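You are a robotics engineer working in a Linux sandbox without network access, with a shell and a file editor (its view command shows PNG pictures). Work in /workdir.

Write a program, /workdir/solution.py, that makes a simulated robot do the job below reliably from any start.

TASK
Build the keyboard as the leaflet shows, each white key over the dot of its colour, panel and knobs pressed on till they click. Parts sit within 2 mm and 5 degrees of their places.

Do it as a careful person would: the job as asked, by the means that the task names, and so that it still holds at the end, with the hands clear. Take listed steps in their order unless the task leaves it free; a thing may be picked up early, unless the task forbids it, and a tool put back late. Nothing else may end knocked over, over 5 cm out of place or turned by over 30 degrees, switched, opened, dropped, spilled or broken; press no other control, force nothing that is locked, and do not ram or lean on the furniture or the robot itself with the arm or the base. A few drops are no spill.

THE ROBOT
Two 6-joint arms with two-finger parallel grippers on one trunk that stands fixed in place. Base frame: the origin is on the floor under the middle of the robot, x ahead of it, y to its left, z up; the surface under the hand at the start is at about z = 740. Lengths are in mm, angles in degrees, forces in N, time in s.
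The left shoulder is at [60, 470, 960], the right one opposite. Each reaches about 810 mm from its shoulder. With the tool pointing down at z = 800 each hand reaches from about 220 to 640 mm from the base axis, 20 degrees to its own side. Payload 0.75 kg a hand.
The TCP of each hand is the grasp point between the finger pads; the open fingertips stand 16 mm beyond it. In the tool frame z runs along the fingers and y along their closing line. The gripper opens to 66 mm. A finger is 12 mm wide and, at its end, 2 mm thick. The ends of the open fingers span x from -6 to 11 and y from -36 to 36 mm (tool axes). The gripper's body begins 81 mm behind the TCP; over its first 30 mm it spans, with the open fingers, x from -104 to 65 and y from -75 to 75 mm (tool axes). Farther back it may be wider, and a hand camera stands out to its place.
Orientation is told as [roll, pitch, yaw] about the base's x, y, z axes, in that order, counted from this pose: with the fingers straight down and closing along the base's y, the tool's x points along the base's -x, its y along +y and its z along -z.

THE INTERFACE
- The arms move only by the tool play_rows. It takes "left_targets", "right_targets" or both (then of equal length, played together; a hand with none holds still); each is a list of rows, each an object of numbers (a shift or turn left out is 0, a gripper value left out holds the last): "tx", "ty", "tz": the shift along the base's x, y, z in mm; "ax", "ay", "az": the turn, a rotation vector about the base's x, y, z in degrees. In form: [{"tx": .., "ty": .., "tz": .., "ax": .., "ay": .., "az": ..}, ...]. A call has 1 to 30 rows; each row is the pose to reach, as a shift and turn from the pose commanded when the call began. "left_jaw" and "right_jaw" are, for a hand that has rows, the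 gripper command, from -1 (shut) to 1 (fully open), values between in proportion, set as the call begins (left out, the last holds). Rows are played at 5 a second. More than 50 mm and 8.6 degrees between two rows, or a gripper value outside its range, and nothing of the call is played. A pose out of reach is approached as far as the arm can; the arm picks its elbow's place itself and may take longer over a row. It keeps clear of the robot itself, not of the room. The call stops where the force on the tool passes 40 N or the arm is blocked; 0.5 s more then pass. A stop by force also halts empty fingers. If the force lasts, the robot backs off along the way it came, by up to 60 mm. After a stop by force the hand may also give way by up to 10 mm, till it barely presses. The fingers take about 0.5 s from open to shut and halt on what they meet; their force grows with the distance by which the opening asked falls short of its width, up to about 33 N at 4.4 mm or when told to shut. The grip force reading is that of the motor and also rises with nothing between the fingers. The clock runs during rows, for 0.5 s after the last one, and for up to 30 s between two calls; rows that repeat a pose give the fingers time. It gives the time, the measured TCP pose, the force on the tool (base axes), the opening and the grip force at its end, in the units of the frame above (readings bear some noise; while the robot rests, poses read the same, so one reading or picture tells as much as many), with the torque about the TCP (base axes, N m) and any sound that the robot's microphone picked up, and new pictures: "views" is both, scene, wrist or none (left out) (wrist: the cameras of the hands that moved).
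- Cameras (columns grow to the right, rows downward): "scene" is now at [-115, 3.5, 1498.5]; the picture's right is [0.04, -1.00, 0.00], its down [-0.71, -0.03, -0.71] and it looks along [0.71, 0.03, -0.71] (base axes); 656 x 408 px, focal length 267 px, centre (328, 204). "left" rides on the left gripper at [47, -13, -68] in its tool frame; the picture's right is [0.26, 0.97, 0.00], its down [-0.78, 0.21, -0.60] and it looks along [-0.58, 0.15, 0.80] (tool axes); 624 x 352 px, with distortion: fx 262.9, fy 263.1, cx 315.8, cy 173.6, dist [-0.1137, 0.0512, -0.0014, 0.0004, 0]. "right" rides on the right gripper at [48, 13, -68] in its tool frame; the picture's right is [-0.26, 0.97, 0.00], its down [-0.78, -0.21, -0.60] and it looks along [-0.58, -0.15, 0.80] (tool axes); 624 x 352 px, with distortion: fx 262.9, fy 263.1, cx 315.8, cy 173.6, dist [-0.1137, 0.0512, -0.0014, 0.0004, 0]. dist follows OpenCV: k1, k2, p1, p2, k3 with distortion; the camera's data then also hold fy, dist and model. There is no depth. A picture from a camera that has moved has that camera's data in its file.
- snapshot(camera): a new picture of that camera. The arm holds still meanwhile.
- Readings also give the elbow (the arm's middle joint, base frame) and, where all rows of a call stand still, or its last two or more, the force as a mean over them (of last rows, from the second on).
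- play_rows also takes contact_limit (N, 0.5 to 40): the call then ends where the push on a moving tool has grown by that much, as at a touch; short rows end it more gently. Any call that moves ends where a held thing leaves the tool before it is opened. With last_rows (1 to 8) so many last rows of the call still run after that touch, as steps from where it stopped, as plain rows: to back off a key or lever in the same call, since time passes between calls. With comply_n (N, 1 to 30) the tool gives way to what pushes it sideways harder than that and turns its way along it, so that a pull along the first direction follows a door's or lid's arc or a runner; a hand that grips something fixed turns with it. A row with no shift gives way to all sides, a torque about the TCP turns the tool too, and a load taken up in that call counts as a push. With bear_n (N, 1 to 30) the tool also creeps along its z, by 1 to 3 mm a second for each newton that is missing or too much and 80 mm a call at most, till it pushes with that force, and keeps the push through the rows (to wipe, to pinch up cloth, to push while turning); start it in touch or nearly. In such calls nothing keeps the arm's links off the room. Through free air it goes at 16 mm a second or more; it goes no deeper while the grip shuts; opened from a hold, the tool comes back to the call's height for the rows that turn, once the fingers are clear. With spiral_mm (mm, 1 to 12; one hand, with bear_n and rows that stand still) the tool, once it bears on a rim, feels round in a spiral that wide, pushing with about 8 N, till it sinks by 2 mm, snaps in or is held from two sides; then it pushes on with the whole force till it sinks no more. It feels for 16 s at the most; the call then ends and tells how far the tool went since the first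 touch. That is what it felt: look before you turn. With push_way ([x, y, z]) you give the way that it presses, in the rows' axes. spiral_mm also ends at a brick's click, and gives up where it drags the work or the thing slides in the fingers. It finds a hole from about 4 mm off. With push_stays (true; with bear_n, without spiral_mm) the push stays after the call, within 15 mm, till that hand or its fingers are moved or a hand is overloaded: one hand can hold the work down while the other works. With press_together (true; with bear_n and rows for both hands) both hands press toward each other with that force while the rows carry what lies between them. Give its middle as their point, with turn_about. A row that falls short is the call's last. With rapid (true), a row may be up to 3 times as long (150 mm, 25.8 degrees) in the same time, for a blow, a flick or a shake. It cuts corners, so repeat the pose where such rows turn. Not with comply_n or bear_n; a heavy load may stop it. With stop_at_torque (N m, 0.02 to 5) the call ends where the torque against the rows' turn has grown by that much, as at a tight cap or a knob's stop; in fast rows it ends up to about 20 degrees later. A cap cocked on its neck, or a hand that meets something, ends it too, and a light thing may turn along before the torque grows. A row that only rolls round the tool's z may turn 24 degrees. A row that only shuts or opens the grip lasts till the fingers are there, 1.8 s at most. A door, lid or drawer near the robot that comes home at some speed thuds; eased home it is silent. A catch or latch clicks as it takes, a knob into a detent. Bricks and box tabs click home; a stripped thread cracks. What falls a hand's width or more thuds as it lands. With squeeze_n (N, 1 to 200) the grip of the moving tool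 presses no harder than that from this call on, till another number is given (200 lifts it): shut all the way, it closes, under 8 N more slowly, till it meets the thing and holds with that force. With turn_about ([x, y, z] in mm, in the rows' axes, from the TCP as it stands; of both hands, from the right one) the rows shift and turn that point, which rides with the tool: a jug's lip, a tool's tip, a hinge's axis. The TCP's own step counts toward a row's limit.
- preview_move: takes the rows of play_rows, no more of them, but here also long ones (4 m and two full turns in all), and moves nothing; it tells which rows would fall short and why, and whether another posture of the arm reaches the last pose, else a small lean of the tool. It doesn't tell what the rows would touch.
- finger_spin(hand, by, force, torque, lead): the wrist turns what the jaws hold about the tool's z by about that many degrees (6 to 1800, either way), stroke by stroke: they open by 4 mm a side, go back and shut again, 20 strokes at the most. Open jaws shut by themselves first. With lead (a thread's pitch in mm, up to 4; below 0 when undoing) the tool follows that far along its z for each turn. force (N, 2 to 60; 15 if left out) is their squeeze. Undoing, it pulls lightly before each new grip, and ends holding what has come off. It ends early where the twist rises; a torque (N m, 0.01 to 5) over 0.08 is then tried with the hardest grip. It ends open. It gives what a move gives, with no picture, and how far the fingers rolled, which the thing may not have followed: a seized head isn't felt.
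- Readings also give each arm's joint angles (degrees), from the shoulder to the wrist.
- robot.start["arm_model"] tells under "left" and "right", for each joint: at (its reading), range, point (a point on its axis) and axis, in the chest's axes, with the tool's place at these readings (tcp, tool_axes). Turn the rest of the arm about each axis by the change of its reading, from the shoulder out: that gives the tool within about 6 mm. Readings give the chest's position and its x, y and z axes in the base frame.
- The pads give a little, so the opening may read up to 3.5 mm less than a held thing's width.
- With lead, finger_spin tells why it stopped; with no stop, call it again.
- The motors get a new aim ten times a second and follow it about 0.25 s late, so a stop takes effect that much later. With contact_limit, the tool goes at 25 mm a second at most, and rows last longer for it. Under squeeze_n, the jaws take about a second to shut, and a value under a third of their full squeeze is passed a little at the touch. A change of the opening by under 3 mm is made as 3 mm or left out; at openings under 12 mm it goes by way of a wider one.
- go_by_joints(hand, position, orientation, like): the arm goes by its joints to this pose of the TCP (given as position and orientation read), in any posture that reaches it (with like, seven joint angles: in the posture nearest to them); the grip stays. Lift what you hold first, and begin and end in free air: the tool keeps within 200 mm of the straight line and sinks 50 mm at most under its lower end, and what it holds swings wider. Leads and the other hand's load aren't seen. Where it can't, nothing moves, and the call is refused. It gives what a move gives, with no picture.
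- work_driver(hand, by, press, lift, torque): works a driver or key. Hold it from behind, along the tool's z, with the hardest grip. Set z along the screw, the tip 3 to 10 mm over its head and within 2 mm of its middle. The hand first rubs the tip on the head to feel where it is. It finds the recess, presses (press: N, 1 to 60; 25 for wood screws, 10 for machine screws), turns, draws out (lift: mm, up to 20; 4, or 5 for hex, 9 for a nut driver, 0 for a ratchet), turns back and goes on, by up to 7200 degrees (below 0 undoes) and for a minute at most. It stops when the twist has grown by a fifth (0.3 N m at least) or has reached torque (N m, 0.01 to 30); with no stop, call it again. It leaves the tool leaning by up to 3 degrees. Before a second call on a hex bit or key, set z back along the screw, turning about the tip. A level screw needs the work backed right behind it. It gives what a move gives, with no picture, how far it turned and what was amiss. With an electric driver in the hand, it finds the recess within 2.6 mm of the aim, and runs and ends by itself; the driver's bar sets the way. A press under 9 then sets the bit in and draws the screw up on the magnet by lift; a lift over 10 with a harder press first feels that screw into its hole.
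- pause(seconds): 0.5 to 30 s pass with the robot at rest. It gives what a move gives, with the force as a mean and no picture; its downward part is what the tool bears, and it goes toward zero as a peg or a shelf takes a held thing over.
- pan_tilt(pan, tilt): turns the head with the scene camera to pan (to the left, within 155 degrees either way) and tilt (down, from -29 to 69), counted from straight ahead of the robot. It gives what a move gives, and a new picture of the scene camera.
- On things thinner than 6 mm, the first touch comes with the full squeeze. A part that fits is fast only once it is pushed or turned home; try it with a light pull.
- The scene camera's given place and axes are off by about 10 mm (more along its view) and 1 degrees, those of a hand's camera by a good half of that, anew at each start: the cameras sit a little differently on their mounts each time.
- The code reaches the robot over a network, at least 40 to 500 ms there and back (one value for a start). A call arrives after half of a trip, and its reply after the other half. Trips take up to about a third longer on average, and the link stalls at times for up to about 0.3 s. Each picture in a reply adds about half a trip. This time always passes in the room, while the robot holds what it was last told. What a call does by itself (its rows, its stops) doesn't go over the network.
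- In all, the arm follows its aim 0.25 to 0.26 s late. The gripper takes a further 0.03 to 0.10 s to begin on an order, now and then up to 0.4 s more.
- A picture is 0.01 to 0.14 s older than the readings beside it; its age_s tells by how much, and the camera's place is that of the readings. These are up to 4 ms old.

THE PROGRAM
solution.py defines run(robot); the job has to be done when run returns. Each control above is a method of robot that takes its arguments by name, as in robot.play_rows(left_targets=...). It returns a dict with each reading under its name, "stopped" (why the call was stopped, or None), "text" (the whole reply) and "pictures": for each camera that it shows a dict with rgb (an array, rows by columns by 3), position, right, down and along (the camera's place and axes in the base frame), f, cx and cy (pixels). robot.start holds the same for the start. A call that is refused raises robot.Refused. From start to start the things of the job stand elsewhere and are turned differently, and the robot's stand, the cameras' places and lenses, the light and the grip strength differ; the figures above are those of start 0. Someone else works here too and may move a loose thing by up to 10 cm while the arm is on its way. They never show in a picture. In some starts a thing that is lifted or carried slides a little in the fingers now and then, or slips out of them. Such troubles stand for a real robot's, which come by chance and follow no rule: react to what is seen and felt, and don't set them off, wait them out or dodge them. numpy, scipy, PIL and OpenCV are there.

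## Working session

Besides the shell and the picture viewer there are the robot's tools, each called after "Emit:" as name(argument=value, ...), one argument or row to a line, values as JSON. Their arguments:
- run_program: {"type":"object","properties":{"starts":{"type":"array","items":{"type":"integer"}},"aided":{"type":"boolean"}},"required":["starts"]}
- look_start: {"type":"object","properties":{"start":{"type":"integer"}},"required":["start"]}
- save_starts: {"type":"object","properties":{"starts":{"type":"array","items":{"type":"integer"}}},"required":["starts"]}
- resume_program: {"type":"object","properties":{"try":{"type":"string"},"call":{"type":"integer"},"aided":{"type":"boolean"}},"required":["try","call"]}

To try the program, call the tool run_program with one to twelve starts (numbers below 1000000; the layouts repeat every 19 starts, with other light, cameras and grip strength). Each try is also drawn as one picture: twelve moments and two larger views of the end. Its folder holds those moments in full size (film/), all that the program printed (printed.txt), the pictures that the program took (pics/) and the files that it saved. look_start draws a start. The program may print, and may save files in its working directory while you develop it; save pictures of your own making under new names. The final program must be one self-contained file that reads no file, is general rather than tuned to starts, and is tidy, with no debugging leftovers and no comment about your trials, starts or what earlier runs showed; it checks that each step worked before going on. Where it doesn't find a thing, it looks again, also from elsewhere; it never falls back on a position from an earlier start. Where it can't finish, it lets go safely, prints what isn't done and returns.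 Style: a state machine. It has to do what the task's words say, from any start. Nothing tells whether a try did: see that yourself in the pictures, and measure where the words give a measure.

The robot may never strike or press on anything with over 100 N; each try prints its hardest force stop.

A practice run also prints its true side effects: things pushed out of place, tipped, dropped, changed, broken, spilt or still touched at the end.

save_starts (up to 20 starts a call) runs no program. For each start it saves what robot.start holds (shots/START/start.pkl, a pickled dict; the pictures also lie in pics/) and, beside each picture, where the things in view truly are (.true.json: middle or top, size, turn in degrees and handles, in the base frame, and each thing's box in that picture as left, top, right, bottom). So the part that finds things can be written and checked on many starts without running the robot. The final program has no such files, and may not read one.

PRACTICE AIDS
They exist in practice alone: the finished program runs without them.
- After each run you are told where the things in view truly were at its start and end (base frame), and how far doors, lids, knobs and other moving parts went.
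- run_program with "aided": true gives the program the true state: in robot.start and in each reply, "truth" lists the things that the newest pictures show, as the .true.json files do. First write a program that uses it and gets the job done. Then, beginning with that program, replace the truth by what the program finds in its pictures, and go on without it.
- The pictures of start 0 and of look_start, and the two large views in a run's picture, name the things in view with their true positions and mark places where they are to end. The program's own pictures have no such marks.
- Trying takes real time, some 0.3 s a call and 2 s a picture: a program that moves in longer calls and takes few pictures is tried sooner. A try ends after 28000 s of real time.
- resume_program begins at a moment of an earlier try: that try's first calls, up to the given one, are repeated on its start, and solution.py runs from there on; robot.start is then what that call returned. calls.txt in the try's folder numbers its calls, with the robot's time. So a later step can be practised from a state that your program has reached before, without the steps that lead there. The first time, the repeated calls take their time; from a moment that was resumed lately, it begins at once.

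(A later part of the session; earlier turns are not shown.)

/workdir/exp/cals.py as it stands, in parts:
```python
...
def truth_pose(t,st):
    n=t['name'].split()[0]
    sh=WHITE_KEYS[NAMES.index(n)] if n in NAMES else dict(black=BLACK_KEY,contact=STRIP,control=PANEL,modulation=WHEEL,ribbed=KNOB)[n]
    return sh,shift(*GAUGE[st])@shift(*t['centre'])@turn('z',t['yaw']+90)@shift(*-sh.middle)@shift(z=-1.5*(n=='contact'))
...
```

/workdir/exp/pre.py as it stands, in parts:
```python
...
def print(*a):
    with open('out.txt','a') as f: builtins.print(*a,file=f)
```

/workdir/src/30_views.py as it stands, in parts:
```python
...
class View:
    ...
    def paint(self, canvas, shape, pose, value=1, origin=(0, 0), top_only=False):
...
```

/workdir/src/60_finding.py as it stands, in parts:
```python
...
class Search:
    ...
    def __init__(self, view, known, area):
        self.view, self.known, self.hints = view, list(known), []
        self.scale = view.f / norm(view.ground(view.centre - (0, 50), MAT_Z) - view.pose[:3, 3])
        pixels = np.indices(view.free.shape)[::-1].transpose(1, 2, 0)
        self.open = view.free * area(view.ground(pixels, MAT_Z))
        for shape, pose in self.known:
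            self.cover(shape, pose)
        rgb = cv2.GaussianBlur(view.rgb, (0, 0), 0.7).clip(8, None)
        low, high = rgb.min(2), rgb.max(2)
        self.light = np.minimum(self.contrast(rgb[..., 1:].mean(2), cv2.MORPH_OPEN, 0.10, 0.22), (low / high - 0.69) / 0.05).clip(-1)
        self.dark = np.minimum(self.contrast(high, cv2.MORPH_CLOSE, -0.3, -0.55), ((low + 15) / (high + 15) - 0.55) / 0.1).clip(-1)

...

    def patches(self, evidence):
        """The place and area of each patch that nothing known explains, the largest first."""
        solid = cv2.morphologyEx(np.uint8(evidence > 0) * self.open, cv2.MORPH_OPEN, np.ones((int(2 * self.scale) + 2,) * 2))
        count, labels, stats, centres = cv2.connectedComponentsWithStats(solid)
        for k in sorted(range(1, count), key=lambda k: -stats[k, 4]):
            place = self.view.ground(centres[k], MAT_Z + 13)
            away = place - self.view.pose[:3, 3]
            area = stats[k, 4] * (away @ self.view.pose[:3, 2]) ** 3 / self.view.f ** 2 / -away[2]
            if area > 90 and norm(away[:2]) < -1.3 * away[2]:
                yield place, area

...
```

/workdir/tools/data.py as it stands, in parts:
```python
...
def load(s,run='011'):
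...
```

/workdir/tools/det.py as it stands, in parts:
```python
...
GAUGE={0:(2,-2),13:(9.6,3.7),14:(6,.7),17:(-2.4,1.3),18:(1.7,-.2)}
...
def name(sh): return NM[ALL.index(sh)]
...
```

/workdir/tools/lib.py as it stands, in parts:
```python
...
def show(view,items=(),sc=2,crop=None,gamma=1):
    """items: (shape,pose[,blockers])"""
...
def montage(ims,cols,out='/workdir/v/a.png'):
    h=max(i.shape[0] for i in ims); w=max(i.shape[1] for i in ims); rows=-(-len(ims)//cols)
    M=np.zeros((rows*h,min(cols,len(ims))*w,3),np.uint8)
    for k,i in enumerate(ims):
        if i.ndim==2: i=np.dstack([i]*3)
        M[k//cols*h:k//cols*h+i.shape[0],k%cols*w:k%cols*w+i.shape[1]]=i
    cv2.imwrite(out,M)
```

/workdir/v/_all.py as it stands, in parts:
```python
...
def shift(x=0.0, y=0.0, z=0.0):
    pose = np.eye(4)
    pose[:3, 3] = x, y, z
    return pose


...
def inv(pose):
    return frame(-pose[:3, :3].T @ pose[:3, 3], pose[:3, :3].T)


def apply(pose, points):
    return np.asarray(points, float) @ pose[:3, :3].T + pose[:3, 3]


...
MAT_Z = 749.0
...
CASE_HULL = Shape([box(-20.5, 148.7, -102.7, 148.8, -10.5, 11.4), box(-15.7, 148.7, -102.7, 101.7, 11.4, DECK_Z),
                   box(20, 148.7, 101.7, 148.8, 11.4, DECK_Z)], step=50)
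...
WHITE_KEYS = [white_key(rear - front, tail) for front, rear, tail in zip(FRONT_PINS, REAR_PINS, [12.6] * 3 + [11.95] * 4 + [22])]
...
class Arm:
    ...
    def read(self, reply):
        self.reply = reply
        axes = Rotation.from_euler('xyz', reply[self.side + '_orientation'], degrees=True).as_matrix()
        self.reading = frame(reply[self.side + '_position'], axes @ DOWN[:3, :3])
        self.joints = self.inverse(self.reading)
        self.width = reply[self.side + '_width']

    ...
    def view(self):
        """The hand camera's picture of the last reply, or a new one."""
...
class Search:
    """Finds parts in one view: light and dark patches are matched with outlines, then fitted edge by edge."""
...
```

```bash
cd /workdir; cat tools/lib.py tools/data.py tools/det.py exp/cals.py exp/pre.py exp/collect.py exp/peck.py | cut -c1-260
```

```text
import glob,pickle,sys,os,time,json
_src=''.join(open(f).read() for f in sorted(glob.glob('/workdir/src/*.py')) if os.path.basename(f)<os.environ.get('UPTO','99'))
open('/workdir/v/_all.py','w').write(_src)
exec(compile(_src,'/workdir/v/_all.py','exec'))
np.set_printoptions(linewidth=200,suppress=True,precision=2)
def show(view,items=(),sc=2,crop=None,gamma=1):
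    """items: (shape,pose[,blockers])"""
    im=np.clip(view.rgb,0,255); im=(255*(im/255)**gamma).astype(np.uint8)
    im=np.ascontiguousarray(im[...,::-1]); im[view.free==0]=im[view.free==0]*.7+[60,0,0]
    im=cv2.resize(im,None,fx=sc,fy=sc,interpolation=cv2.INTER_CUBIC)
    for it in items:
        p,_,b=view.visible(*it)
        for q,bb in zip(view.project(apply(it[1],p)),b):
            cv2.circle(im,tuple(np.round(((q+.5)*sc-.5)*16).astype(int)),14,(0,0,255) if bb.any() else (0,255,255),-1,cv2.LINE_AA,4)
    if crop is not None:
        l,t,r,b=[int(max(0,c*sc)) for c in crop]; im=im[t:b,l:r]
    return im
def montage(ims,cols,out='/workdir/v/a.png'):
    h=max(i.shape[0] for i in ims); w=max(i.shape[1] for i in ims); rows=-(-len(ims)//cols)
    M=np.zeros((rows*h,min(cols,len(ims))*w,3),np.uint8)
    for k,i in enumerate(ims):
        if i.ndim==2: i=np.dstack([i]*3)
        M[k//cols*h:k//cols*h+i.shape[0],k%cols*w:k%cols*w+i.shape[1]]=i
    cv2.imwrite(out,M)
from lib import *
NAMES=['red','orange','yellow','green','teal','blue','purple','pink']
def load(s,run='011'):
    L=pickle.load(open(f'/workdir/runs/{run}_start{s}/log.pkl','rb'))
    class R: start=L['start']
    arms={k:Arm(R,k) for k in ('left','right')}
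    for k,a in arms.items(): a.offsets,a.seat,a.mount=L['cal']['arms'][k]
    views=[]; things={}
    for tag,side,r in L['views']:
        a=arms[side]; a.read(r); v=a.view(); v.tag=tag; v.side=side; v.truth=r.get('truth',[]); views.append(v)
        for t in v.truth: things[(t['name'],tuple(t['centre']))]=t
    return L,arms,views,list(things.values())
def truth_pose(t):
    n=t['name'].split()[0]
    sh=WHITE_KEYS[NAMES.index(n)] if n in NAMES else dict(black=BLACK_KEY,contact=STRIP,control=PANEL,modulation=WHEEL,ribbed=KNOB)[n]
    T=shift(*t['centre'])@turn('z',t['yaw']+90)
    if t['tilt'] in (90,180): T=T@turn('x' if t['tilt']==90 else 'y',t['tilt'])
    return sh,T@shift(*-sh.middle)@shift(z=-1.5*(n=='contact'))
def crop(v,sh,T,size=(460,330),items=None,gamma=.7,pad=12):
    px=v.project(apply(T,sh.corners)); lo=np.maximum(px.min(0)-pad,0); hi=np.minimum(px.max(0)+pad,v.free.shape[::-1]); sc=min(size[0]/(hi-lo)[0],size[1]/(hi-lo)[1],6)
    return show(v,[(sh,T)] if items is None else items,sc=sc,crop=(*lo,*hi),gamma=gamma)
def nearest(v,name):
    c=[t for t in v.truth if name in t['name']]
    return min(c,key=lambda t:norm(v.project(np.array(t['centre']))-(336,133))) if c else None
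from data import *
GAUGE={0:(2,-2),13:(9.6,3.7),14:(6,.7),17:(-2.4,1.3),18:(1.7,-.2)}
ALL=WHITE_KEYS+[BLACK_KEY,STRIP,PANEL,WHEEL,KNOB]; NM=NAMES+['black','contact','control','modul','knob']
def name(sh): return NM[ALL.index(sh)]
if __name__=='__main__':
  for s in map(int,sys.argv[1].split(',')):
    L,arms,views,things=load(s); case=L['cal']['case']; ims=[]
    def wanted(p):
        p=apply(inv(case),p); return (p[...,0]>-165)&(p[...,0]<255)&(abs(p[...,1])<600)
    for k,v in enumerate(views):
        if v.tag in ('cal','finger') or (v.tag=='survey')!=(os.environ.get('C') is None): continue
        t0=time.time(); S=Search(v,[(CASE_HULL,case)],wanted); F=S.find(ALL); out=[]
        for f in F:
            c=[t for t in things if name(f.shape) in t['name']]
            e=min([f.middle-np.array(t['centre'])-(*GAUGE[s],0) for t in c],key=norm,default=f.middle*0)
            out.append(f"{name(f.shape)}{'' if f.sure else '?'} {f.quality:.2f}"+(f" !{np.round(e)}" if norm(e)>5 else '')+(f" T{angle_between(f.pose[:3,2],(0,0,1)):.0f}" if f.pose[2,2]<.99 else ''))
        print(s,k,v.tag[:4],round(time.time()-t0,1),'; '.join(out),'| hints',len(S.hints))
        ims.append(show(v,[(f.shape,f.pose) for f in F],sc=.9))
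        if len(sys.argv)>2: ims[-1]=np.uint8(np.dstack([S.dark*S.open,S.light*S.open,S.light*S.open])*127+128)
    montage(ims,3)
CALS={
458:(0,[[0.999981, 0.0061, -0.000331, 393.374999], [-0.0061, 0.999981, -0.000827, -134.028463], [0.000326, 0.000829, 1.0, 760.461459], [0.0, 0.0, 0.0, 1.0]],{'left': [[1.367789, 0.139686, -0.588627, -2.834322, -1.157698, -1.279836], [[0.999949, -0.000306, 0.01
390:(13,[[0.999998, 0.000132, 0.001963, 448.901259], [-0.000134, 0.999999, 0.001016, -178.544019], [-0.001963, -0.001016, 0.999998, 758.916906], [0.0, 0.0, 0.0, 1.0]],{'left': [[1.186619, 0.761401, -0.764792, -4.924514, -1.127315, 0.13987], [[0.999933, 4.4e-05
1086:(14,[[0.999981, 0.000206, 0.006134, 445.405957], [-0.00021, 1.0, 0.000656, -31.95693], [-0.006134, -0.000658, 0.999981, 758.654232], [0.0, 0.0, 0.0, 1.0]],{'left': [[1.780925, 0.680186, -0.609746, -4.687698, -1.694439, -1.940176], [[0.999956, -0.000433, 0
434:(17,[[0.999993, 0.001713, 0.00325, 439.369627], [-0.001713, 0.999999, -8e-05, -81.655111], [-0.00325, 7.5e-05, 0.999995, 759.833974], [0.0, 0.0, 0.0, 1.0]],{'left': [[-0.405364, -0.229702, 0.371395, 0.625868, 0.70307, -0.649507], [[0.999919, -0.000157, 0.0
591:(18,[[0.999977, 0.000855, 0.006654, 391.379344], [-0.000846, 0.999999, -0.001317, -33.101662], [-0.006655, 0.001311, 0.999977, 758.935839], [0.0, 0.0, 0.0, 1.0]],{'left': [[1.175166, 0.520078, -0.657896, -2.528211, -0.536407, -0.137357], [[0.99992, -1e-05,
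}
def precal(robot):
    k=robot.start['right_position'][0]+robot.start['left_position'][1] if not hasattr(robot,'_k') else 0
    st,case,d=CALS[min(CALS,key=lambda c:abs(c-k))]
    arms=[Arm(robot,s) for s in ('left','right')]
    for a in arms: a.offsets,a.seat,a.mount=(np.array(x) for x in d[a.side])
    return st,np.array(case),arms
NAMES=['red','orange','yellow','green','teal','blue','purple','pink']
GAUGE={0:(2,-2),13:(9.6,3.7),14:(6,.7),17:(-2.4,1.3),18:(1.7,-.2)}
def truth_pose(t,st):
    n=t['name'].split()[0]
    sh=WHITE_KEYS[NAMES.index(n)] if n in NAMES else dict(black=BLACK_KEY,contact=STRIP,control=PANEL,modulation=WHEEL,ribbed=KNOB)[n]
    return sh,shift(*GAUGE[st])@shift(*t['centre'])@turn('z',t['yaw']+90)@shift(*-sh.middle)@shift(z=-1.5*(n=='contact'))
def multi(sights,T,spread,n=10,jit=(3.5,3.5,1,.3,.3,1.5)):
    rng=np.random.default_rng(0); best=None; c=shift(*sights[0][1].middle)
    for k in range(n):
        f=Fit(sights,T,spread,(5,3,2,2),T@c@twist(rng.normal(size=6)*jit*bool(k))@inv(c))
        if best is None or f.count>best.count: best=f
    return best
import pickle, builtins
np.set_printoptions(linewidth=200,suppress=True,precision=2)
def print(*a):
    with open('out.txt','a') as f: builtins.print(*a,file=f)
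import pickle
import builtins
def print(*a):
    with open('out.txt','a') as f: builtins.print(*a,file=f)
def run(robot):
    LOG=dict(moves=[],views=[],start=robot.start)
    old=Arm.follow
    def follow(self,path,**kw):
        b=self.joints; lag={k:v.copy() for k,v in self.lag.items()}
        try: old(self,path,**kw)
        except Blocked as e: print('BLOCKED',e,self.reply['text'][-300:])
        LOG['moves'].append(dict(side=self.side,before=b,path=np.array(path),after=self.joints,way=self.way,lag=lag,aim=self.inverse(self.aim),t=self.reply['t']))
    Arm.follow=follow
    def rec(tag,arm): LOG['views'].append((tag,arm.side,arm.reply))
    np.set_printoptions(linewidth=200,suppress=True,precision=2)
    try:
        arms=[Arm(robot,s) for s in ('left','right')]
        for a in arms: a.park()
        r=robot.pan_tilt(pan=0,tilt=48); p=r['pictures']['scene']; LOG['scene']=r
        case=spot_case(View(p,frame(p['position'],np.c_[p['right'],p['down'],p['along']]))); print('case',case[:3,3],heading(case[:3,0]))
        cal=Calibration(arms,case)
        for a in arms:
            mid=apply(cal.case,(64,23,15)); spot=np.array([mid[0],-330*a.sign,750.]); az=heading(spot-a.shoulder)
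            a.travel(a.looking(spot,230,hand_axes(az-90*a.sign,10)),views='wrist',width=66)
            vs=[a.view()]; rec('finger',a)
            for w in (42,22):
                a.grip(w,3,views='wrist'); vs.append(a.view()); rec('finger',a)
            print(a.side,'mount',fit_mount(a,vs),untwist(inv(MOUNTS[a.side])@a.mount))
            for turn_,lean,dist in ((-150,40,210),(-90,10,190),(0,-10,190),(-30,20,230),(-120,45,150),(150,40,170)):
                mid=apply(cal.case,(64,23,15)); az=heading(mid-a.shoulder)
                for pull in range(0,200,15):
                    g=a.looking(mid,dist,hand_axes(az+turn_*a.sign,lean))
                    ax=np.cross([0,0,1],mid-a.shoulder); ax/=norm(ax)
                    g=shift(*mid)@twist(np.r_[0,0,0,-ax*pull/4])@shift(*-mid)@g
                    if a.reaches(g) and a.reaches(a.lifted(g)): break
                else: print('unreach',turn_); continue
                a.travel(g,views='wrist',width=66,rest=2); v=a.view(); rec('cal',a)
                f=fit_case_from_afar(v,cal.case)
                print(a.side,turn_,pull,round(f.share,2),round(f.count),untwist(inv(cal.case)@f.pose))
                if f.share>.45: cal.add(a,v,f); cal.solve()
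            for x,y in ((-40,250),(-40,430),(130,430),(130,250),(-70,60)):
                spot=apply(cal.case,(x,23-y*a.sign,-10)); az=heading(spot-a.shoulder)
                for lean in (0,-10,-20,10):
                    g=a.looking(spot,300,hand_axes(az*.5,lean))
                    if a.reaches(g): a.travel(g,views='wrist',rest=2); rec('survey',a); break
                else: print('unreach',x,y)
            things={}
            for _,_,r in LOG['views']+[(0,0,LOG['scene'])]:
                for t in r.get('truth',[]): things[(t['name'],tuple(t['centre']))]=t
            want=['control','black','red','teal','yellow','purple'] if a.side=='left' else ['contact','modul','knob','orange','green','blue','pink']
            rng=np.random.default_rng(int(robot.start['right_position'][0]*10))
            want=want[:3 if a.side=='right' else 2]+list(rng.choice(want[3 if a.side=='right' else 2:],1))
            for name in want:
                c=[t for t in things.values() if name in t['name']]
                if not c: print('no',name); continue
                t=c[rng.integers(len(c))]; spot=np.array(t['centre']); az=heading(spot-a.shoulder); n=0
                for k in range(200):
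                    g=a.looking(spot,rng.uniform(135,175) if name in('control','contact') else rng.uniform(120,150),hand_axes(az+rng.uniform(-165,165),rng.uniform(-15,45)))
                    g=shift(z=max(0,800-apply(g,hand_points(66))[:,2].min()))@g
                    if a.reaches(g) and a.reaches(a.lifted(g)):
                        a.travel(g,rest=2); 
                        e0=a.error(g); es=[]
                        for _ in range(3 if n==0 else 0): a.line(g,6.); es.append(round(a.error(g),2))
                        a.view(); rec(name,a); n+=1
                        if es: print(name,'err',round(e0,2),es)
                        if n==2: break
            a.park()
        print(cal.solve().std(0),cal.case[:3,3],cal.values)
        LOG['cal']=dict(case=cal.case,arms={a.side:(a.offsets,a.seat,a.mount) for a in arms})
    finally:
        pickle.dump(LOG,open('log.pkl','wb'))
def run(robot):
    LOG=[]
    try:
        st,case,arms=precal(robot); b,a=arms; b.park(); a.park()
        truth=robot.pan_tilt(pan=0,tilt=48)['truth']; rng=np.random.default_rng(st); placed=[]
        for name in {0:['pink','green'],14:['green','pink'],17:['orange','blue'],18:['green','blue']}[st]:
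            t=[t for t in truth if name in t['name']][0]; sh,T=truth_pose(t,st); i=NAMES.index(name)
            G=shift(41,REAR_PINS[i]-FRONT_PINS[i],15.7-7)@hand_axes(180,36)@shift(0.6,0,-16.1)
            a.travel(shift(z=45)@T@G,width=40,views='wrist',rest=2); v=a.view()
            f=multi([(v,sh,())],T,(8,8,1,.5,.5,4)); print(name,'seen',round(f.share,2),untwist(inv(T)@f.pose)); T=f.pose
            a.settle(shift(z=16)@T@G,1.0); v=a.view()
            f=multi([(v,sh,())],T,(3,3,1,.5,.5,2),4); print('seen',round(f.share,2),untwist(inv(T)@f.pose)); T=f.pose
            a.grip(32); a.swoop(shift(z=12)@T@G,drop=12); print('at grasp',untwist(inv(T@G)@a.tool))
            held=inv(a.tool)@T
            a.grip(0,5,views='wrist'); print('width',a.width,a.reply['right_finger_force'],untwist(inv(T@G)@a.tool)); LOG.append(('grip',a.reply))
            fix=untwist(inv(inv(G))@held)*[1,0,1,0,1,0]; held=inv(G)@twist(fix)
            slot=shift(20,FRONT_PINS[i],0)
            a.travel(case@slot@shift(z=32)@inv(held),rest=2,views='wrist')
            def look(tag,n=1):
                nonlocal held,case
                v=a.view(); 
                f=multi([(v,sh,())],a.tool@held,(2,.5,1,1.5,3,1),n,(1.5,.3,.5,.5,1,.5)); d=untwist(inv(a.tool@held)@f.pose); held=inv(a.tool)@f.pose
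                bl=[(sh,f.pose)]+[(p,case) for p in placed]
                g=multi([(v,CASE,bl)],case,(3,3,3,1,1,1),n,(1.5,1.5,1.5,.2,.2,.2)); e=untwist(inv(case)@g.pose); case=g.pose
                LOG.append((tag,a.reply,a.tool@a.mount,f.pose,case,i))
                print(tag,'key',round(f.share,2),d,'case',round(g.share,2),round(g.count),e)
            def pins():
                P=inv(case@slot)@a.tool@held; o=REAR_PINS[i]-FRONT_PINS[i]
                return apply(P,[(0,0,0),(82,o,0)])-[(0,0,PIN_Z),(82,o,PIN_Z)]
            look('hover',6)
            a.settle(case@slot@shift(z=29)@inv(held),.7); look('hover')
            for k in range(10):
                off=shift(*rng.normal(size=2)*.4*(k%2))
                goal=case@slot@off@shift(z=28)@inv(held)
                a.swoop(goal,drop=11,views='wrist'); p=pins(); print(k,'off',off[:2,3],'pins',p.ravel(),'F',a.reply['right_contact_force'],'t',a.reply['t'])
                miss=untwist(inv(shift(z=-11)@goal)@a.tool)
                look('peck'); print('   seen',pins().ravel())
                if pins()[:,2].max()<-2.5 and k>6: break
                a.line(goal,6.,learn=0)
            a.swoop(a.tool) if 0 else 0
            a.grip(a.width+8,3,views='wrist'); LOG.append(('open',a.reply))
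            a.line(shift(z=25)@a.tool,views='wrist',learn=0); v=a.view()
            g=Fit([(v,CASE,[(sh,case@slot@shift(z=RAIL_Z))])],case,(3,3,3,1,1,1)); f=multi([(v,sh,())],g.pose@slot@shift(z=RAIL_Z),(2,2,5,3,3,2),6,(1,1,3,1,1,1))
            print('END',round(f.share,2),untwist(inv(g.pose@slot)@f.pose)); LOG.append(('end',a.reply,a.tool@a.mount,f.pose,g.pose,i))
            placed.append(sh.moved(slot@shift(z=RAIL_Z)))
        a.park()
    finally: pickle.dump(LOG,open('log.pkl','wb'))
```

View /workdir/start0/pics/000_scene.png

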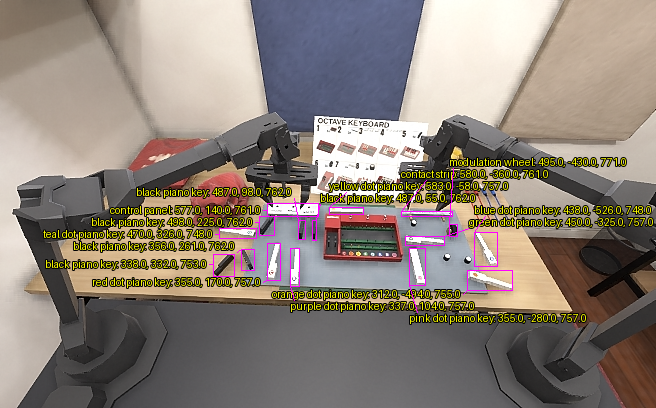

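View /workdir/v/a.png

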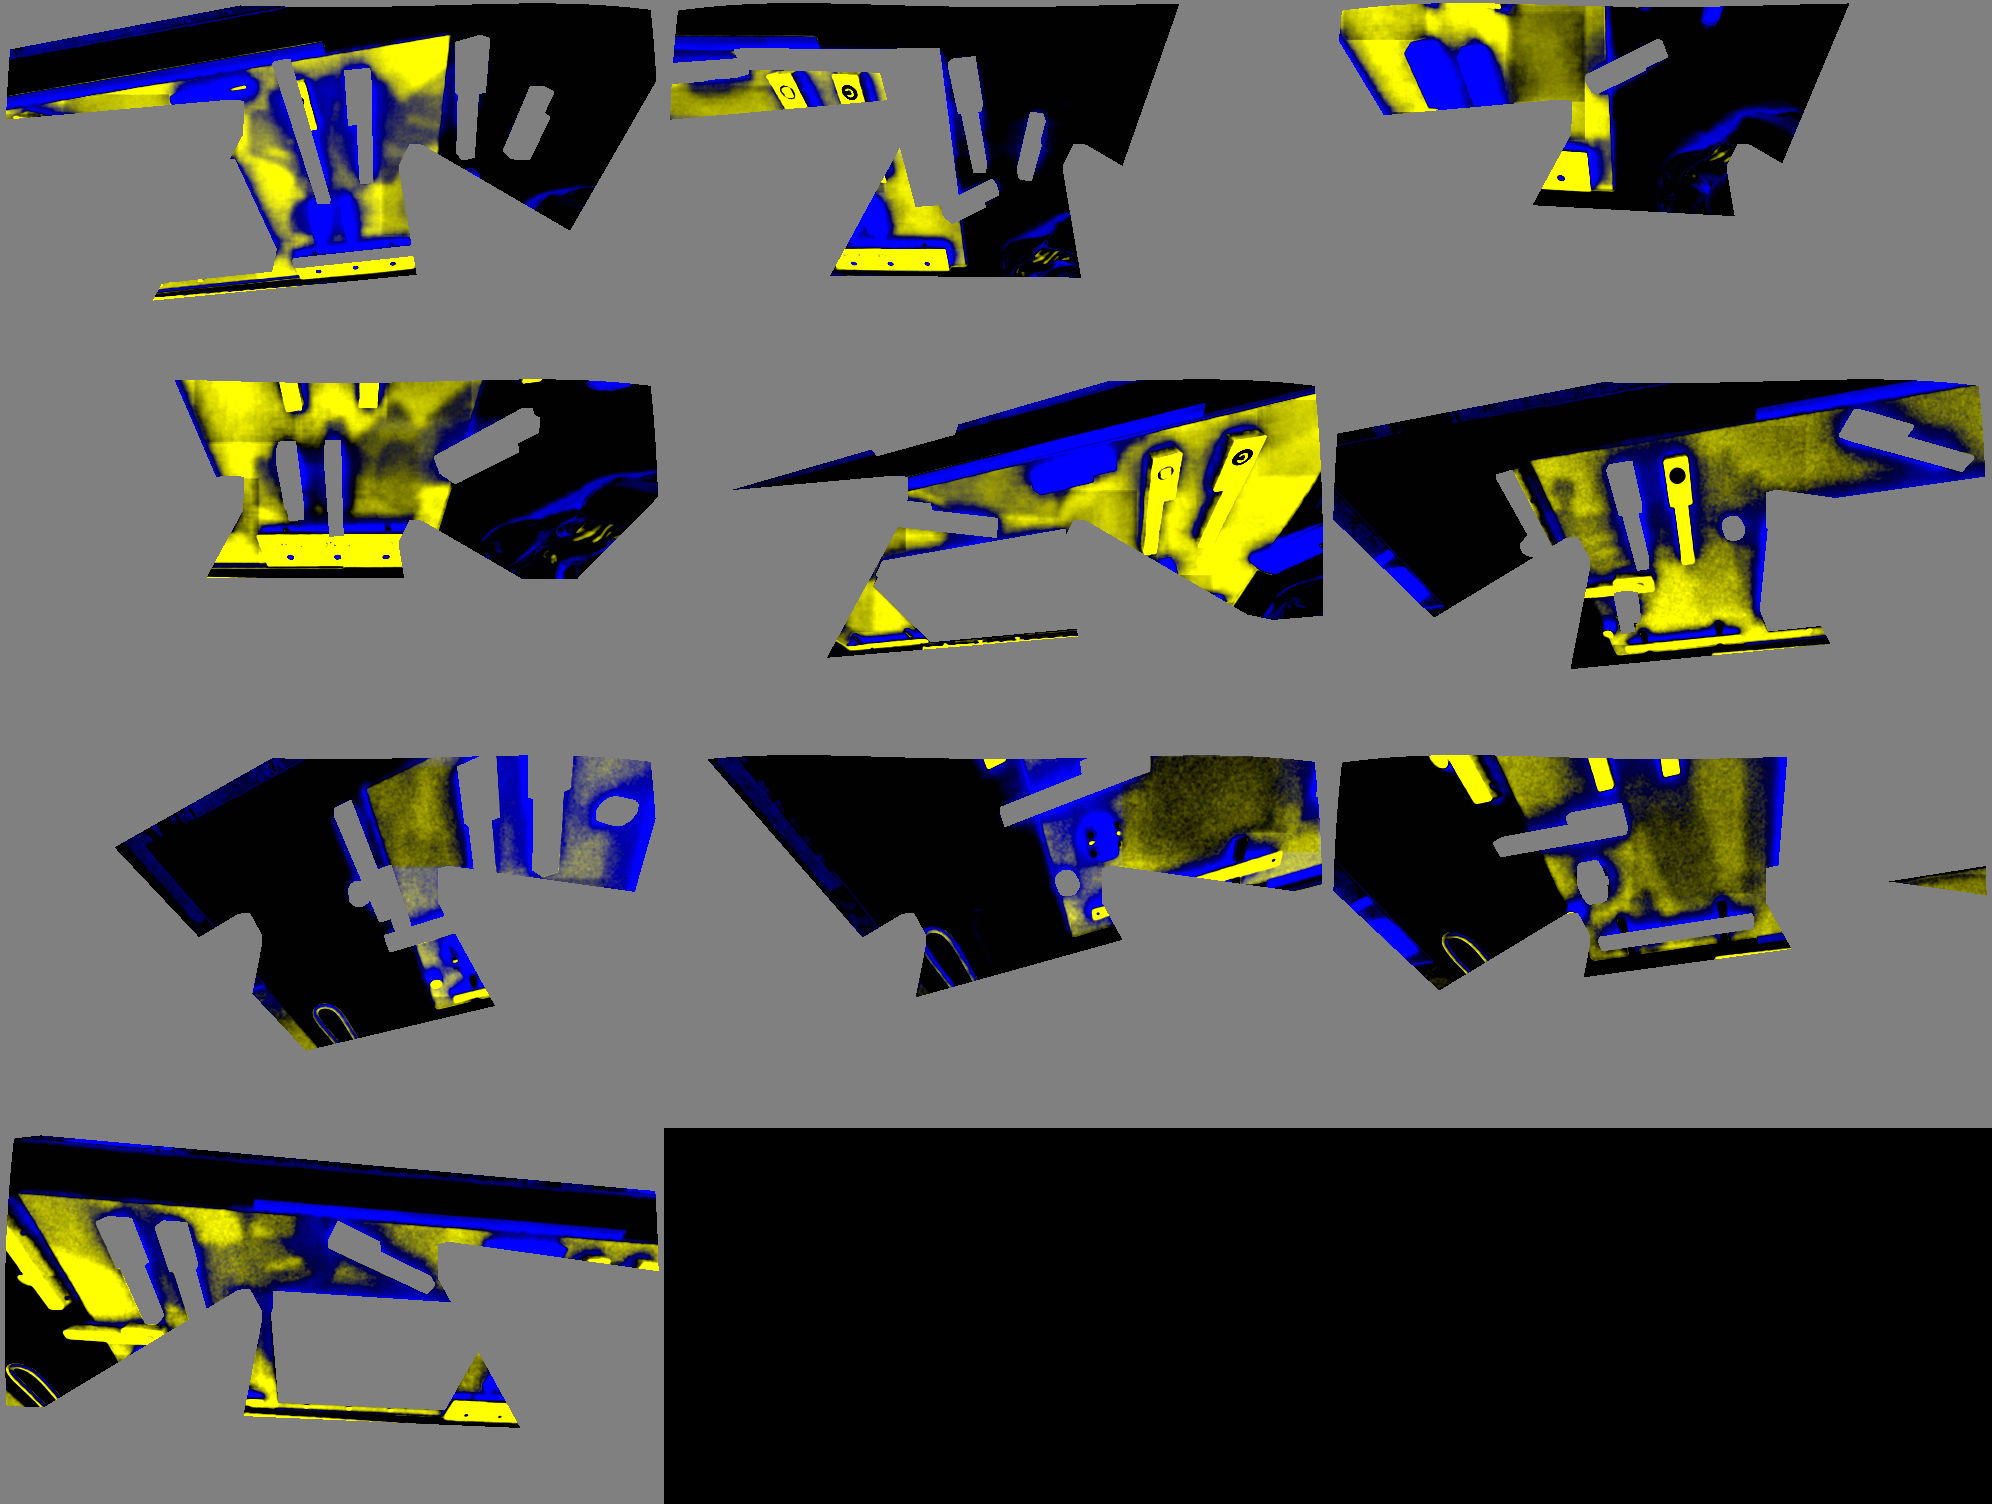

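```bash
cd /workdir/tools; cat > t.py <<'E'
from data import *
ims=[]
for s,ks in ((0,(1,3)),(13,(0,5)),(14,(3,7)),(17,(8,9))):
    L,arms,views,things=load(s); vs=[v for v in views if v.tag=='survey']
    for k in ks[:2]: ims.append(show(vs[k],sc=.75))
montage(ims,3)
E
python3 t.py
```

```text
(no output)
```

View /workdir/v/a.png

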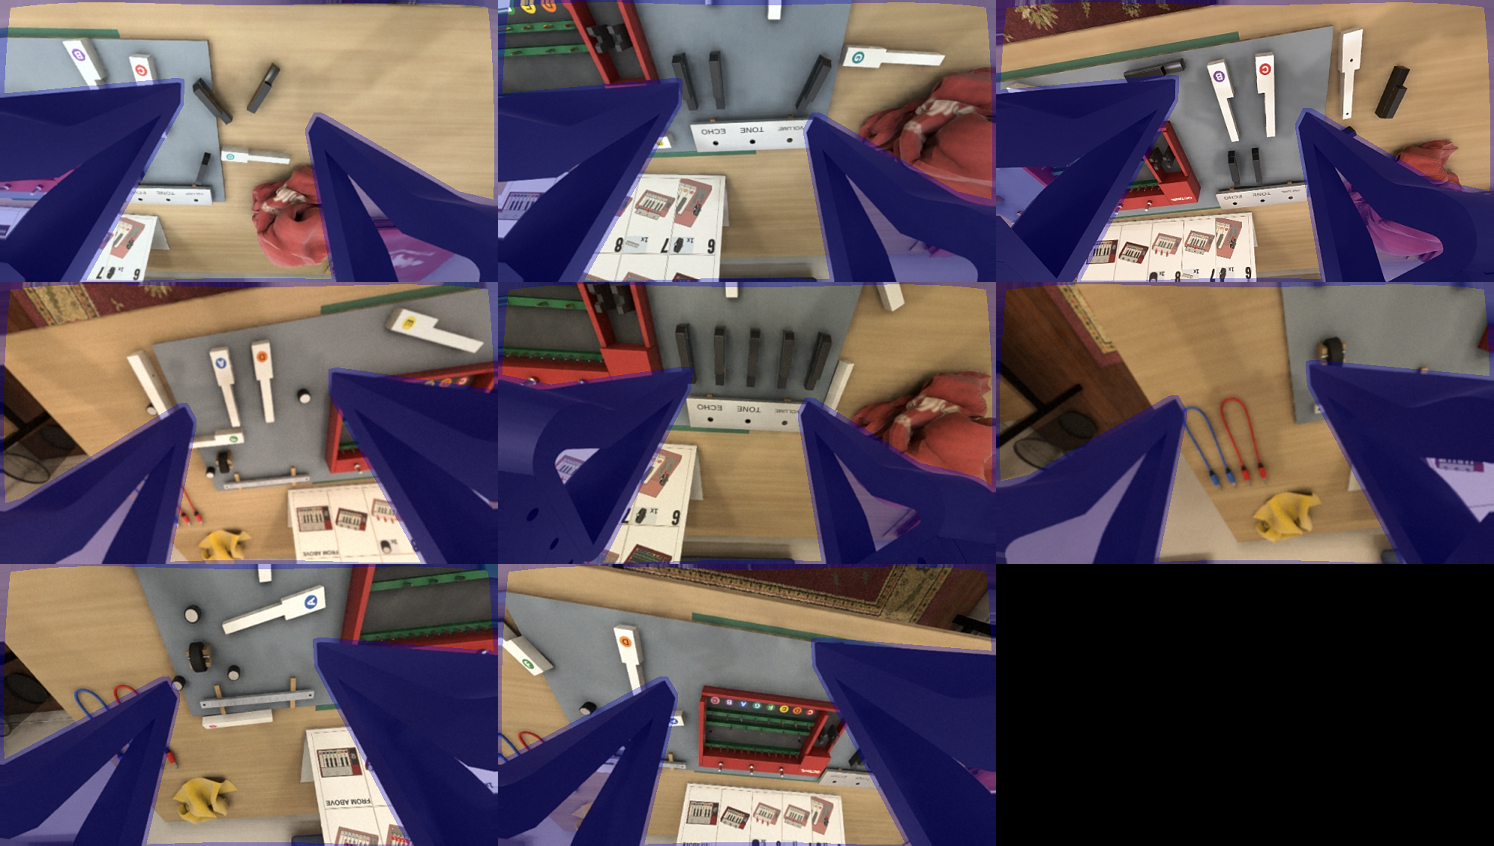

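```bash
cd /workdir/tools; cat > t.py <<'E'
from det import *
import collections
R=collections.defaultdict(list)
for s in GAUGE:
    L,arms,views,things=load(s); case=L['cal']['case']
    def wanted(p):
        p=apply(inv(case),p); return (p[...,0]>-150)&(p[...,0]<240)&(abs(p[...,1])<550)
    for v in views:
        if v.tag in('finger','cal'): continue
        S=Search(v,[(CASE_HULL,case)],wanted)
        rgb=cv2.GaussianBlur(v.rgb,(0,0),.7).clip(8,255)
        g=rgb[...,1]; usual=np.median(g[S.open>0])
        k=min(int(65*S.scale),120)*2+1
        ground=cv2.medianBlur(np.where(S.open>0,g,usual).astype(np.uint8),k).astype(np.float32)
        c=np.log(g/ground); rb=np.log((rgb[...,0]+10)/(rgb[...,2]+10)); gr=np.log((rgb[...,1]+10)/np.sqrt((rgb[...,0]+10)*(rgb[...,2]+10)))
        allm=np.zeros_like(S.open)
        for t in things:
            try: sh,T=truth_pose(t)
            except KeyError: continue
            T=shift(*GAUGE[s])@T
            v.paint(allm,sh,T)
            for top in (True,False):
                m=cv2.erode(v.paint(np.zeros_like(S.open),sh,T,top_only=top),np.ones((5,5)))*S.open>0
                if not top: m&=v.paint(np.zeros_like(S.open),sh,T,top_only=True)==0
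                if m.sum()>60: R[('white' if sh in WHITE_KEYS else name(sh),top)].append([np.median(x[m]) for x in (c,rb,gr)])
        bg=(cv2.dilate(allm,np.ones((11,11)))==0)&(S.open>0)
        P=apply(inv(case),v.ground(np.indices(v.free.shape)[::-1].transpose(1,2,0),MAT_Z))
        mat=bg&(P[...,0]>-105)&(P[...,0]<160)&(P[...,1]>-335)&(P[...,1]<380)
        wood=bg&((P[...,1]<-365)|(P[...,1]>405))&(P[...,0]<90)
        for n,m in (('mat',mat),('wood',wood)):
            if m.sum()>3000:
                for q in (2,50,98): R[(n,q)].append([np.percentile(x[m],q) for x in (c,rb,gr)])
for k in sorted(R,key=str):
    a=np.array(R[k]); print(k,len(a),*[np.percentile(a[:,i],(0,5,50,95,100)) for i in range(3)])
E
python3 t.py
```

```text
('black', False) 128 [-1.87 -1.74 -1.33 -0.62 -0.2 ] [-0.13 -0.11  0.06  0.49  0.93] [-0.24 -0.01  0.02  0.07  0.1 ]
('black', True) 156 [-1.86 -1.56 -0.91 -0.35  0.01] [-0.1  -0.07  0.11  0.32  0.48] [-0.09 -0.02  0.01  0.04  0.04]
('contact', False) 32 [-0.63 -0.48 -0.23 -0.02  0.12] [-0.06 -0.05  0.05  0.2   0.2 ] [-0.01 -0.01  0.    0.02  0.03]
('contact', True) 47 [0.16 0.17 0.28 0.4  0.53] [-0.06 -0.06  0.04  0.15  0.18] [-0.01 -0.01  0.    0.02  0.02]
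('control', False) 38 [-0.76 -0.61  0.    0.57  0.73] [-0.08 -0.05  0.09  0.22  0.24] [-0.   -0.    0.03  0.04  0.05]
('control', True) 48 [0.05 0.19 0.39 0.58 0.78] [-0.03 -0.02  0.1   0.21  0.31] [-0.01 -0.01  0.01  0.04  0.04]
('mat', 2) 109 [-1.58 -0.84 -0.43 -0.22 -0.04] [-0.17 -0.15 -0.04  0.07  0.08] [-0.03 -0.01  0.01  0.02  0.03]
('mat', 50) 109 [-0.25 -0.07 -0.01  0.05  0.12] [-0.13 -0.12 -0.02  0.09  0.1 ] [-0.01 -0.    0.02  0.04  0.04]
('mat', 98) 109 [0.03 0.04 0.1  0.3  0.56] [-0.11 -0.1   0.01  0.15  0.41] [0.   0.   0.03 0.05 0.06]
('modul', False) 42 [-1.68 -1.5  -1.32 -0.67 -0.33] [0.03 0.03 0.2  0.4  0.44] [0.   0.   0.02 0.04 0.05]
('modul', True) 10 [-1.38 -1.34 -1.23 -1.11 -1.09] [-0.    0.    0.12  0.24  0.25] [-0.01 -0.01  0.01  0.03  0.04]
('white', False) 244 [-1.16 -0.37 -0.04  0.35  0.6 ] [-0.02  0.    0.14  0.33  0.46] [-0.01  0.    0.02  0.05  0.06]
('white', True) 277 [-0.27  0.3   0.57  0.73  0.87] [-0.14 -0.02  0.05  0.21  0.53] [-0.05 -0.    0.02  0.04  0.08]
('wood', 2) 62 [-2.15 -0.81 -0.11  0.03  0.14] [0.07 0.31 0.46 0.58 0.61] [-0.46 -0.01  0.05  0.08  0.08]
('wood', 50) 62 [-0.12 -0.    0.04  0.19  0.25] [0.33 0.35 0.5  0.61 0.64] [0.04 0.04 0.07 0.09 0.1 ]
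('wood', 98) 62 [0.08 0.1  0.17 0.36 0.66] [0.37 0.38 0.53 0.67 1.61] [0.05 0.06 0.08 0.1  0.11]
```

```bash
cd /workdir; python3 - <<'E'
import re
p='src/60_finding.py'; s=open(p).read()
a=s.index("        rgb = cv2.GaussianBlur(view.rgb"); b=s.index("    def patches(self")
s=s[:a]+'''        red, green, blue = cv2.split(cv2.GaussianBlur(view.rgb, (0, 0), 0.7).clip(8, 255))
        usual = np.median(green[self.open > 0]) if self.open.any() else 128
        ground = cv2.medianBlur(np.uint8(np.where(self.open > 0, green, usual)), min(int(70 * self.scale), 120) * 2 + 1)
        self.contrast = np.log(green / ground)
        warmth, greenness = np.log((red + 10) / (blue + 10)), np.log((green + 10) / np.sqrt((red + 10) * (blue + 10)))
        mat = (self.open > 0) & (np.abs(warmth) < 0.2) & (np.abs(self.contrast) < 0.1)
        warmth -= np.median(warmth[mat]) if mat.sum() > 2000 else 0
        grey = np.minimum((0.32 - np.abs(warmth - 0.03)) / 0.06, (0.11 - np.abs(greenness - 0.02)) / 0.03)
        self.light = np.minimum((self.contrast - 0.15) / 0.08, grey).clip(-1, 1).astype(np.float32)
        self.dark = np.minimum((-0.4 - self.contrast) / 0.3, grey + 1).clip(-1, 1).astype(np.float32)

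    def cover(self, shape, pose):
        self.open[cv2.dilate(self.view.paint(np.zeros_like(self.open), shape, pose), np.ones((3, 3))) > 0] = 0

'''+s[b:]
open(p,'w').write(s)
E
cd tools; python3 det.py 0,14 ; python3 det.py 13 e
```

```text
0 9 surv 3.4 purple 0.91; red 0.95; black 0.65 ![ 2. -1.  7.]; black 0.75; black 0.71 ![-28.   8.  29.] T173; black 0.51 ![12.  4.  2.] T25 | hints 7
0 10 surv 0.9 teal 0.88 ![ 6. -0.  0.]; black 0.77 ![-6.  3. 17.]; black 0.71 ![6. 1. 0.]; black 0.69 ![6. 1. 0.] | hints 4
0 11 surv 1.4 teal 0.96 ![ 5. -0.  1.]; black 0.67; black 0.66 | hints 4
0 12 surv 1.4 control 0.93; teal 0.88; black 0.72; black 0.70; black 0.68 ![-9.  6. 26.] T157 | hints 5
0 13 surv 0.7 red 0.91 ![ 4.  3. -1.]; purple 0.93 | hints 2
0 29 surv 2.0 pink 0.92; orange 0.95; green 0.88; knob 0.89; knob 0.87; knob 0.77; modul 0.60 ![-8.  2.  7.] | hints 4
0 30 surv 1.4 pink? 0.57 T179; orange 0.94; blue 0.93 | hints 6
0 31 surv 1.4 teal? 0.56 ![ -36. -852.    8.] T175; knob 0.92; modul 0.61 T179 | hints 6
0 32 surv 2.8 green 0.95; blue 0.91; contact 0.90; knob 0.90; modul 0.61; black 0.56 ![  96. -397.  -10.] T120; black 0.68 ![ 101. -444.  -18.] T119 | hints 3
0 33 surv 0.9 pink 0.78; knob 0.89; knob 0.88 | hints 7
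14 9 surv 5.6 red? 0.68 ![ -86. -239.   -1.] T179; purple 0.95; red 0.94; black 0.72 ![-26.  -5.  35.] T10; black 0.53 ![ 6. -2. -5.]; black 0.68 ![-25.   5.  34.] T10; black 0.76 ![-10.   0.  16.] | hints 9
14 10 surv 3.4 green? 0.61 ![  2. 559.  -2.] T180; yellow? 0.75 ![ 89. 238.  -3.] T180; red? 0.61 ![167.  14.  -1.] T72; black 0.63 ![-25.   7.  21.] T172 | hints 3
14 11 surv 2.2 yellow? 0.56 ![259. 253.  -1.] T100; black 0.67; black 0.71; black 0.69; black 0.66; black 0.64 ![-1.  2. 10.] T167 | hints 9
14 12 surv 2.0 control 0.92; black 0.62; black 0.58; black 0.69 ![  0.  -0. -11.] T177; black 0.54 ![-4. -4. 19.] T27; black 0.64 | hints 7
14 13 surv 0.9 yellow 0.95; purple 0.91; red 0.86 | hints 2
14 29 surv 2.4 blue 0.85; green 0.91; pink 0.87; orange 0.95; knob 0.59; knob 0.60; black 0.65 ![-152. -335.  -12.] T91 | hints 5
14 30 surv 1.5 pink 0.68; blue 0.88; orange 0.64; modul 0.52 ![-6. -2.  4.] T179; black 0.52 ![  31. -476.  -15.] T100 | hints 2
14 31 surv 0.3  | hints 4
14 32 surv 2.4 contact 0.76; knob 0.72; modul 0.52 T180; black 0.54 ![ 100. -434.  -16.] T124 | hints 9
14 33 surv 0.5 green 0.86; orange 0.78; knob 0.76 | hints 3
13 8 surv 2.8 teal? 0.80 T179; red 0.96; purple 0.95; black 0.68 ![-27.   6.  32.] T11; black 0.64; black 0.82 ![-13.  -0.  15.]; black 0.66 ![10. -1. -4.] T178; black 0.52 T180; black 0.76 | hints 4
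13 9 surv 1.1 teal? 0.86 T177; black 0.63; black 0.84 T12; black 0.64 | hints 4
13 10 surv 1.1 black 0.72; black 0.57; black 0.70 | hints 5
13 11 surv 1.6 control 0.90; black 0.73 T9; black 0.65; black 0.79; black 0.65 ![ 76.  20. -15.]; black 0.62 ![-17.  10.  35.] T168 | hints 7
13 12 surv 1.5 yellow? 0.74 ![ 41. 284.  -2.] T179; purple 0.93; green? 0.62 ![-132.  332.   -1.] T178; black 0.91 | hints 1
13 28 surv 3.0 yellow 0.87; orange 0.96; blue 0.95; pink? 0.59 ![ 2. -4. -4.] T90; green 0.69; knob 0.66; black 0.52 ![ 206. -462.   -4.] T101; black 0.56 ![ 205. -467.  -13.] T83 | hints 4
13 29 surv 2.5 orange? 0.58 T180; blue 0.78; green? 0.80 ![-98. -55.  -4.] T89; knob 0.80; knob 0.57 | hints 6
13 30 surv 0.9 green 0.87; knob 0.74; modul 0.53 | hints 7
13 31 surv 2.7 green 0.93; contact 0.75; modul 0.61; black 0.57 ![ 100. -478.  -15.] T119 | hints 7
13 32 surv 0.8 yellow 0.86; blue 0.86; orange 0.83 | hints 4
```

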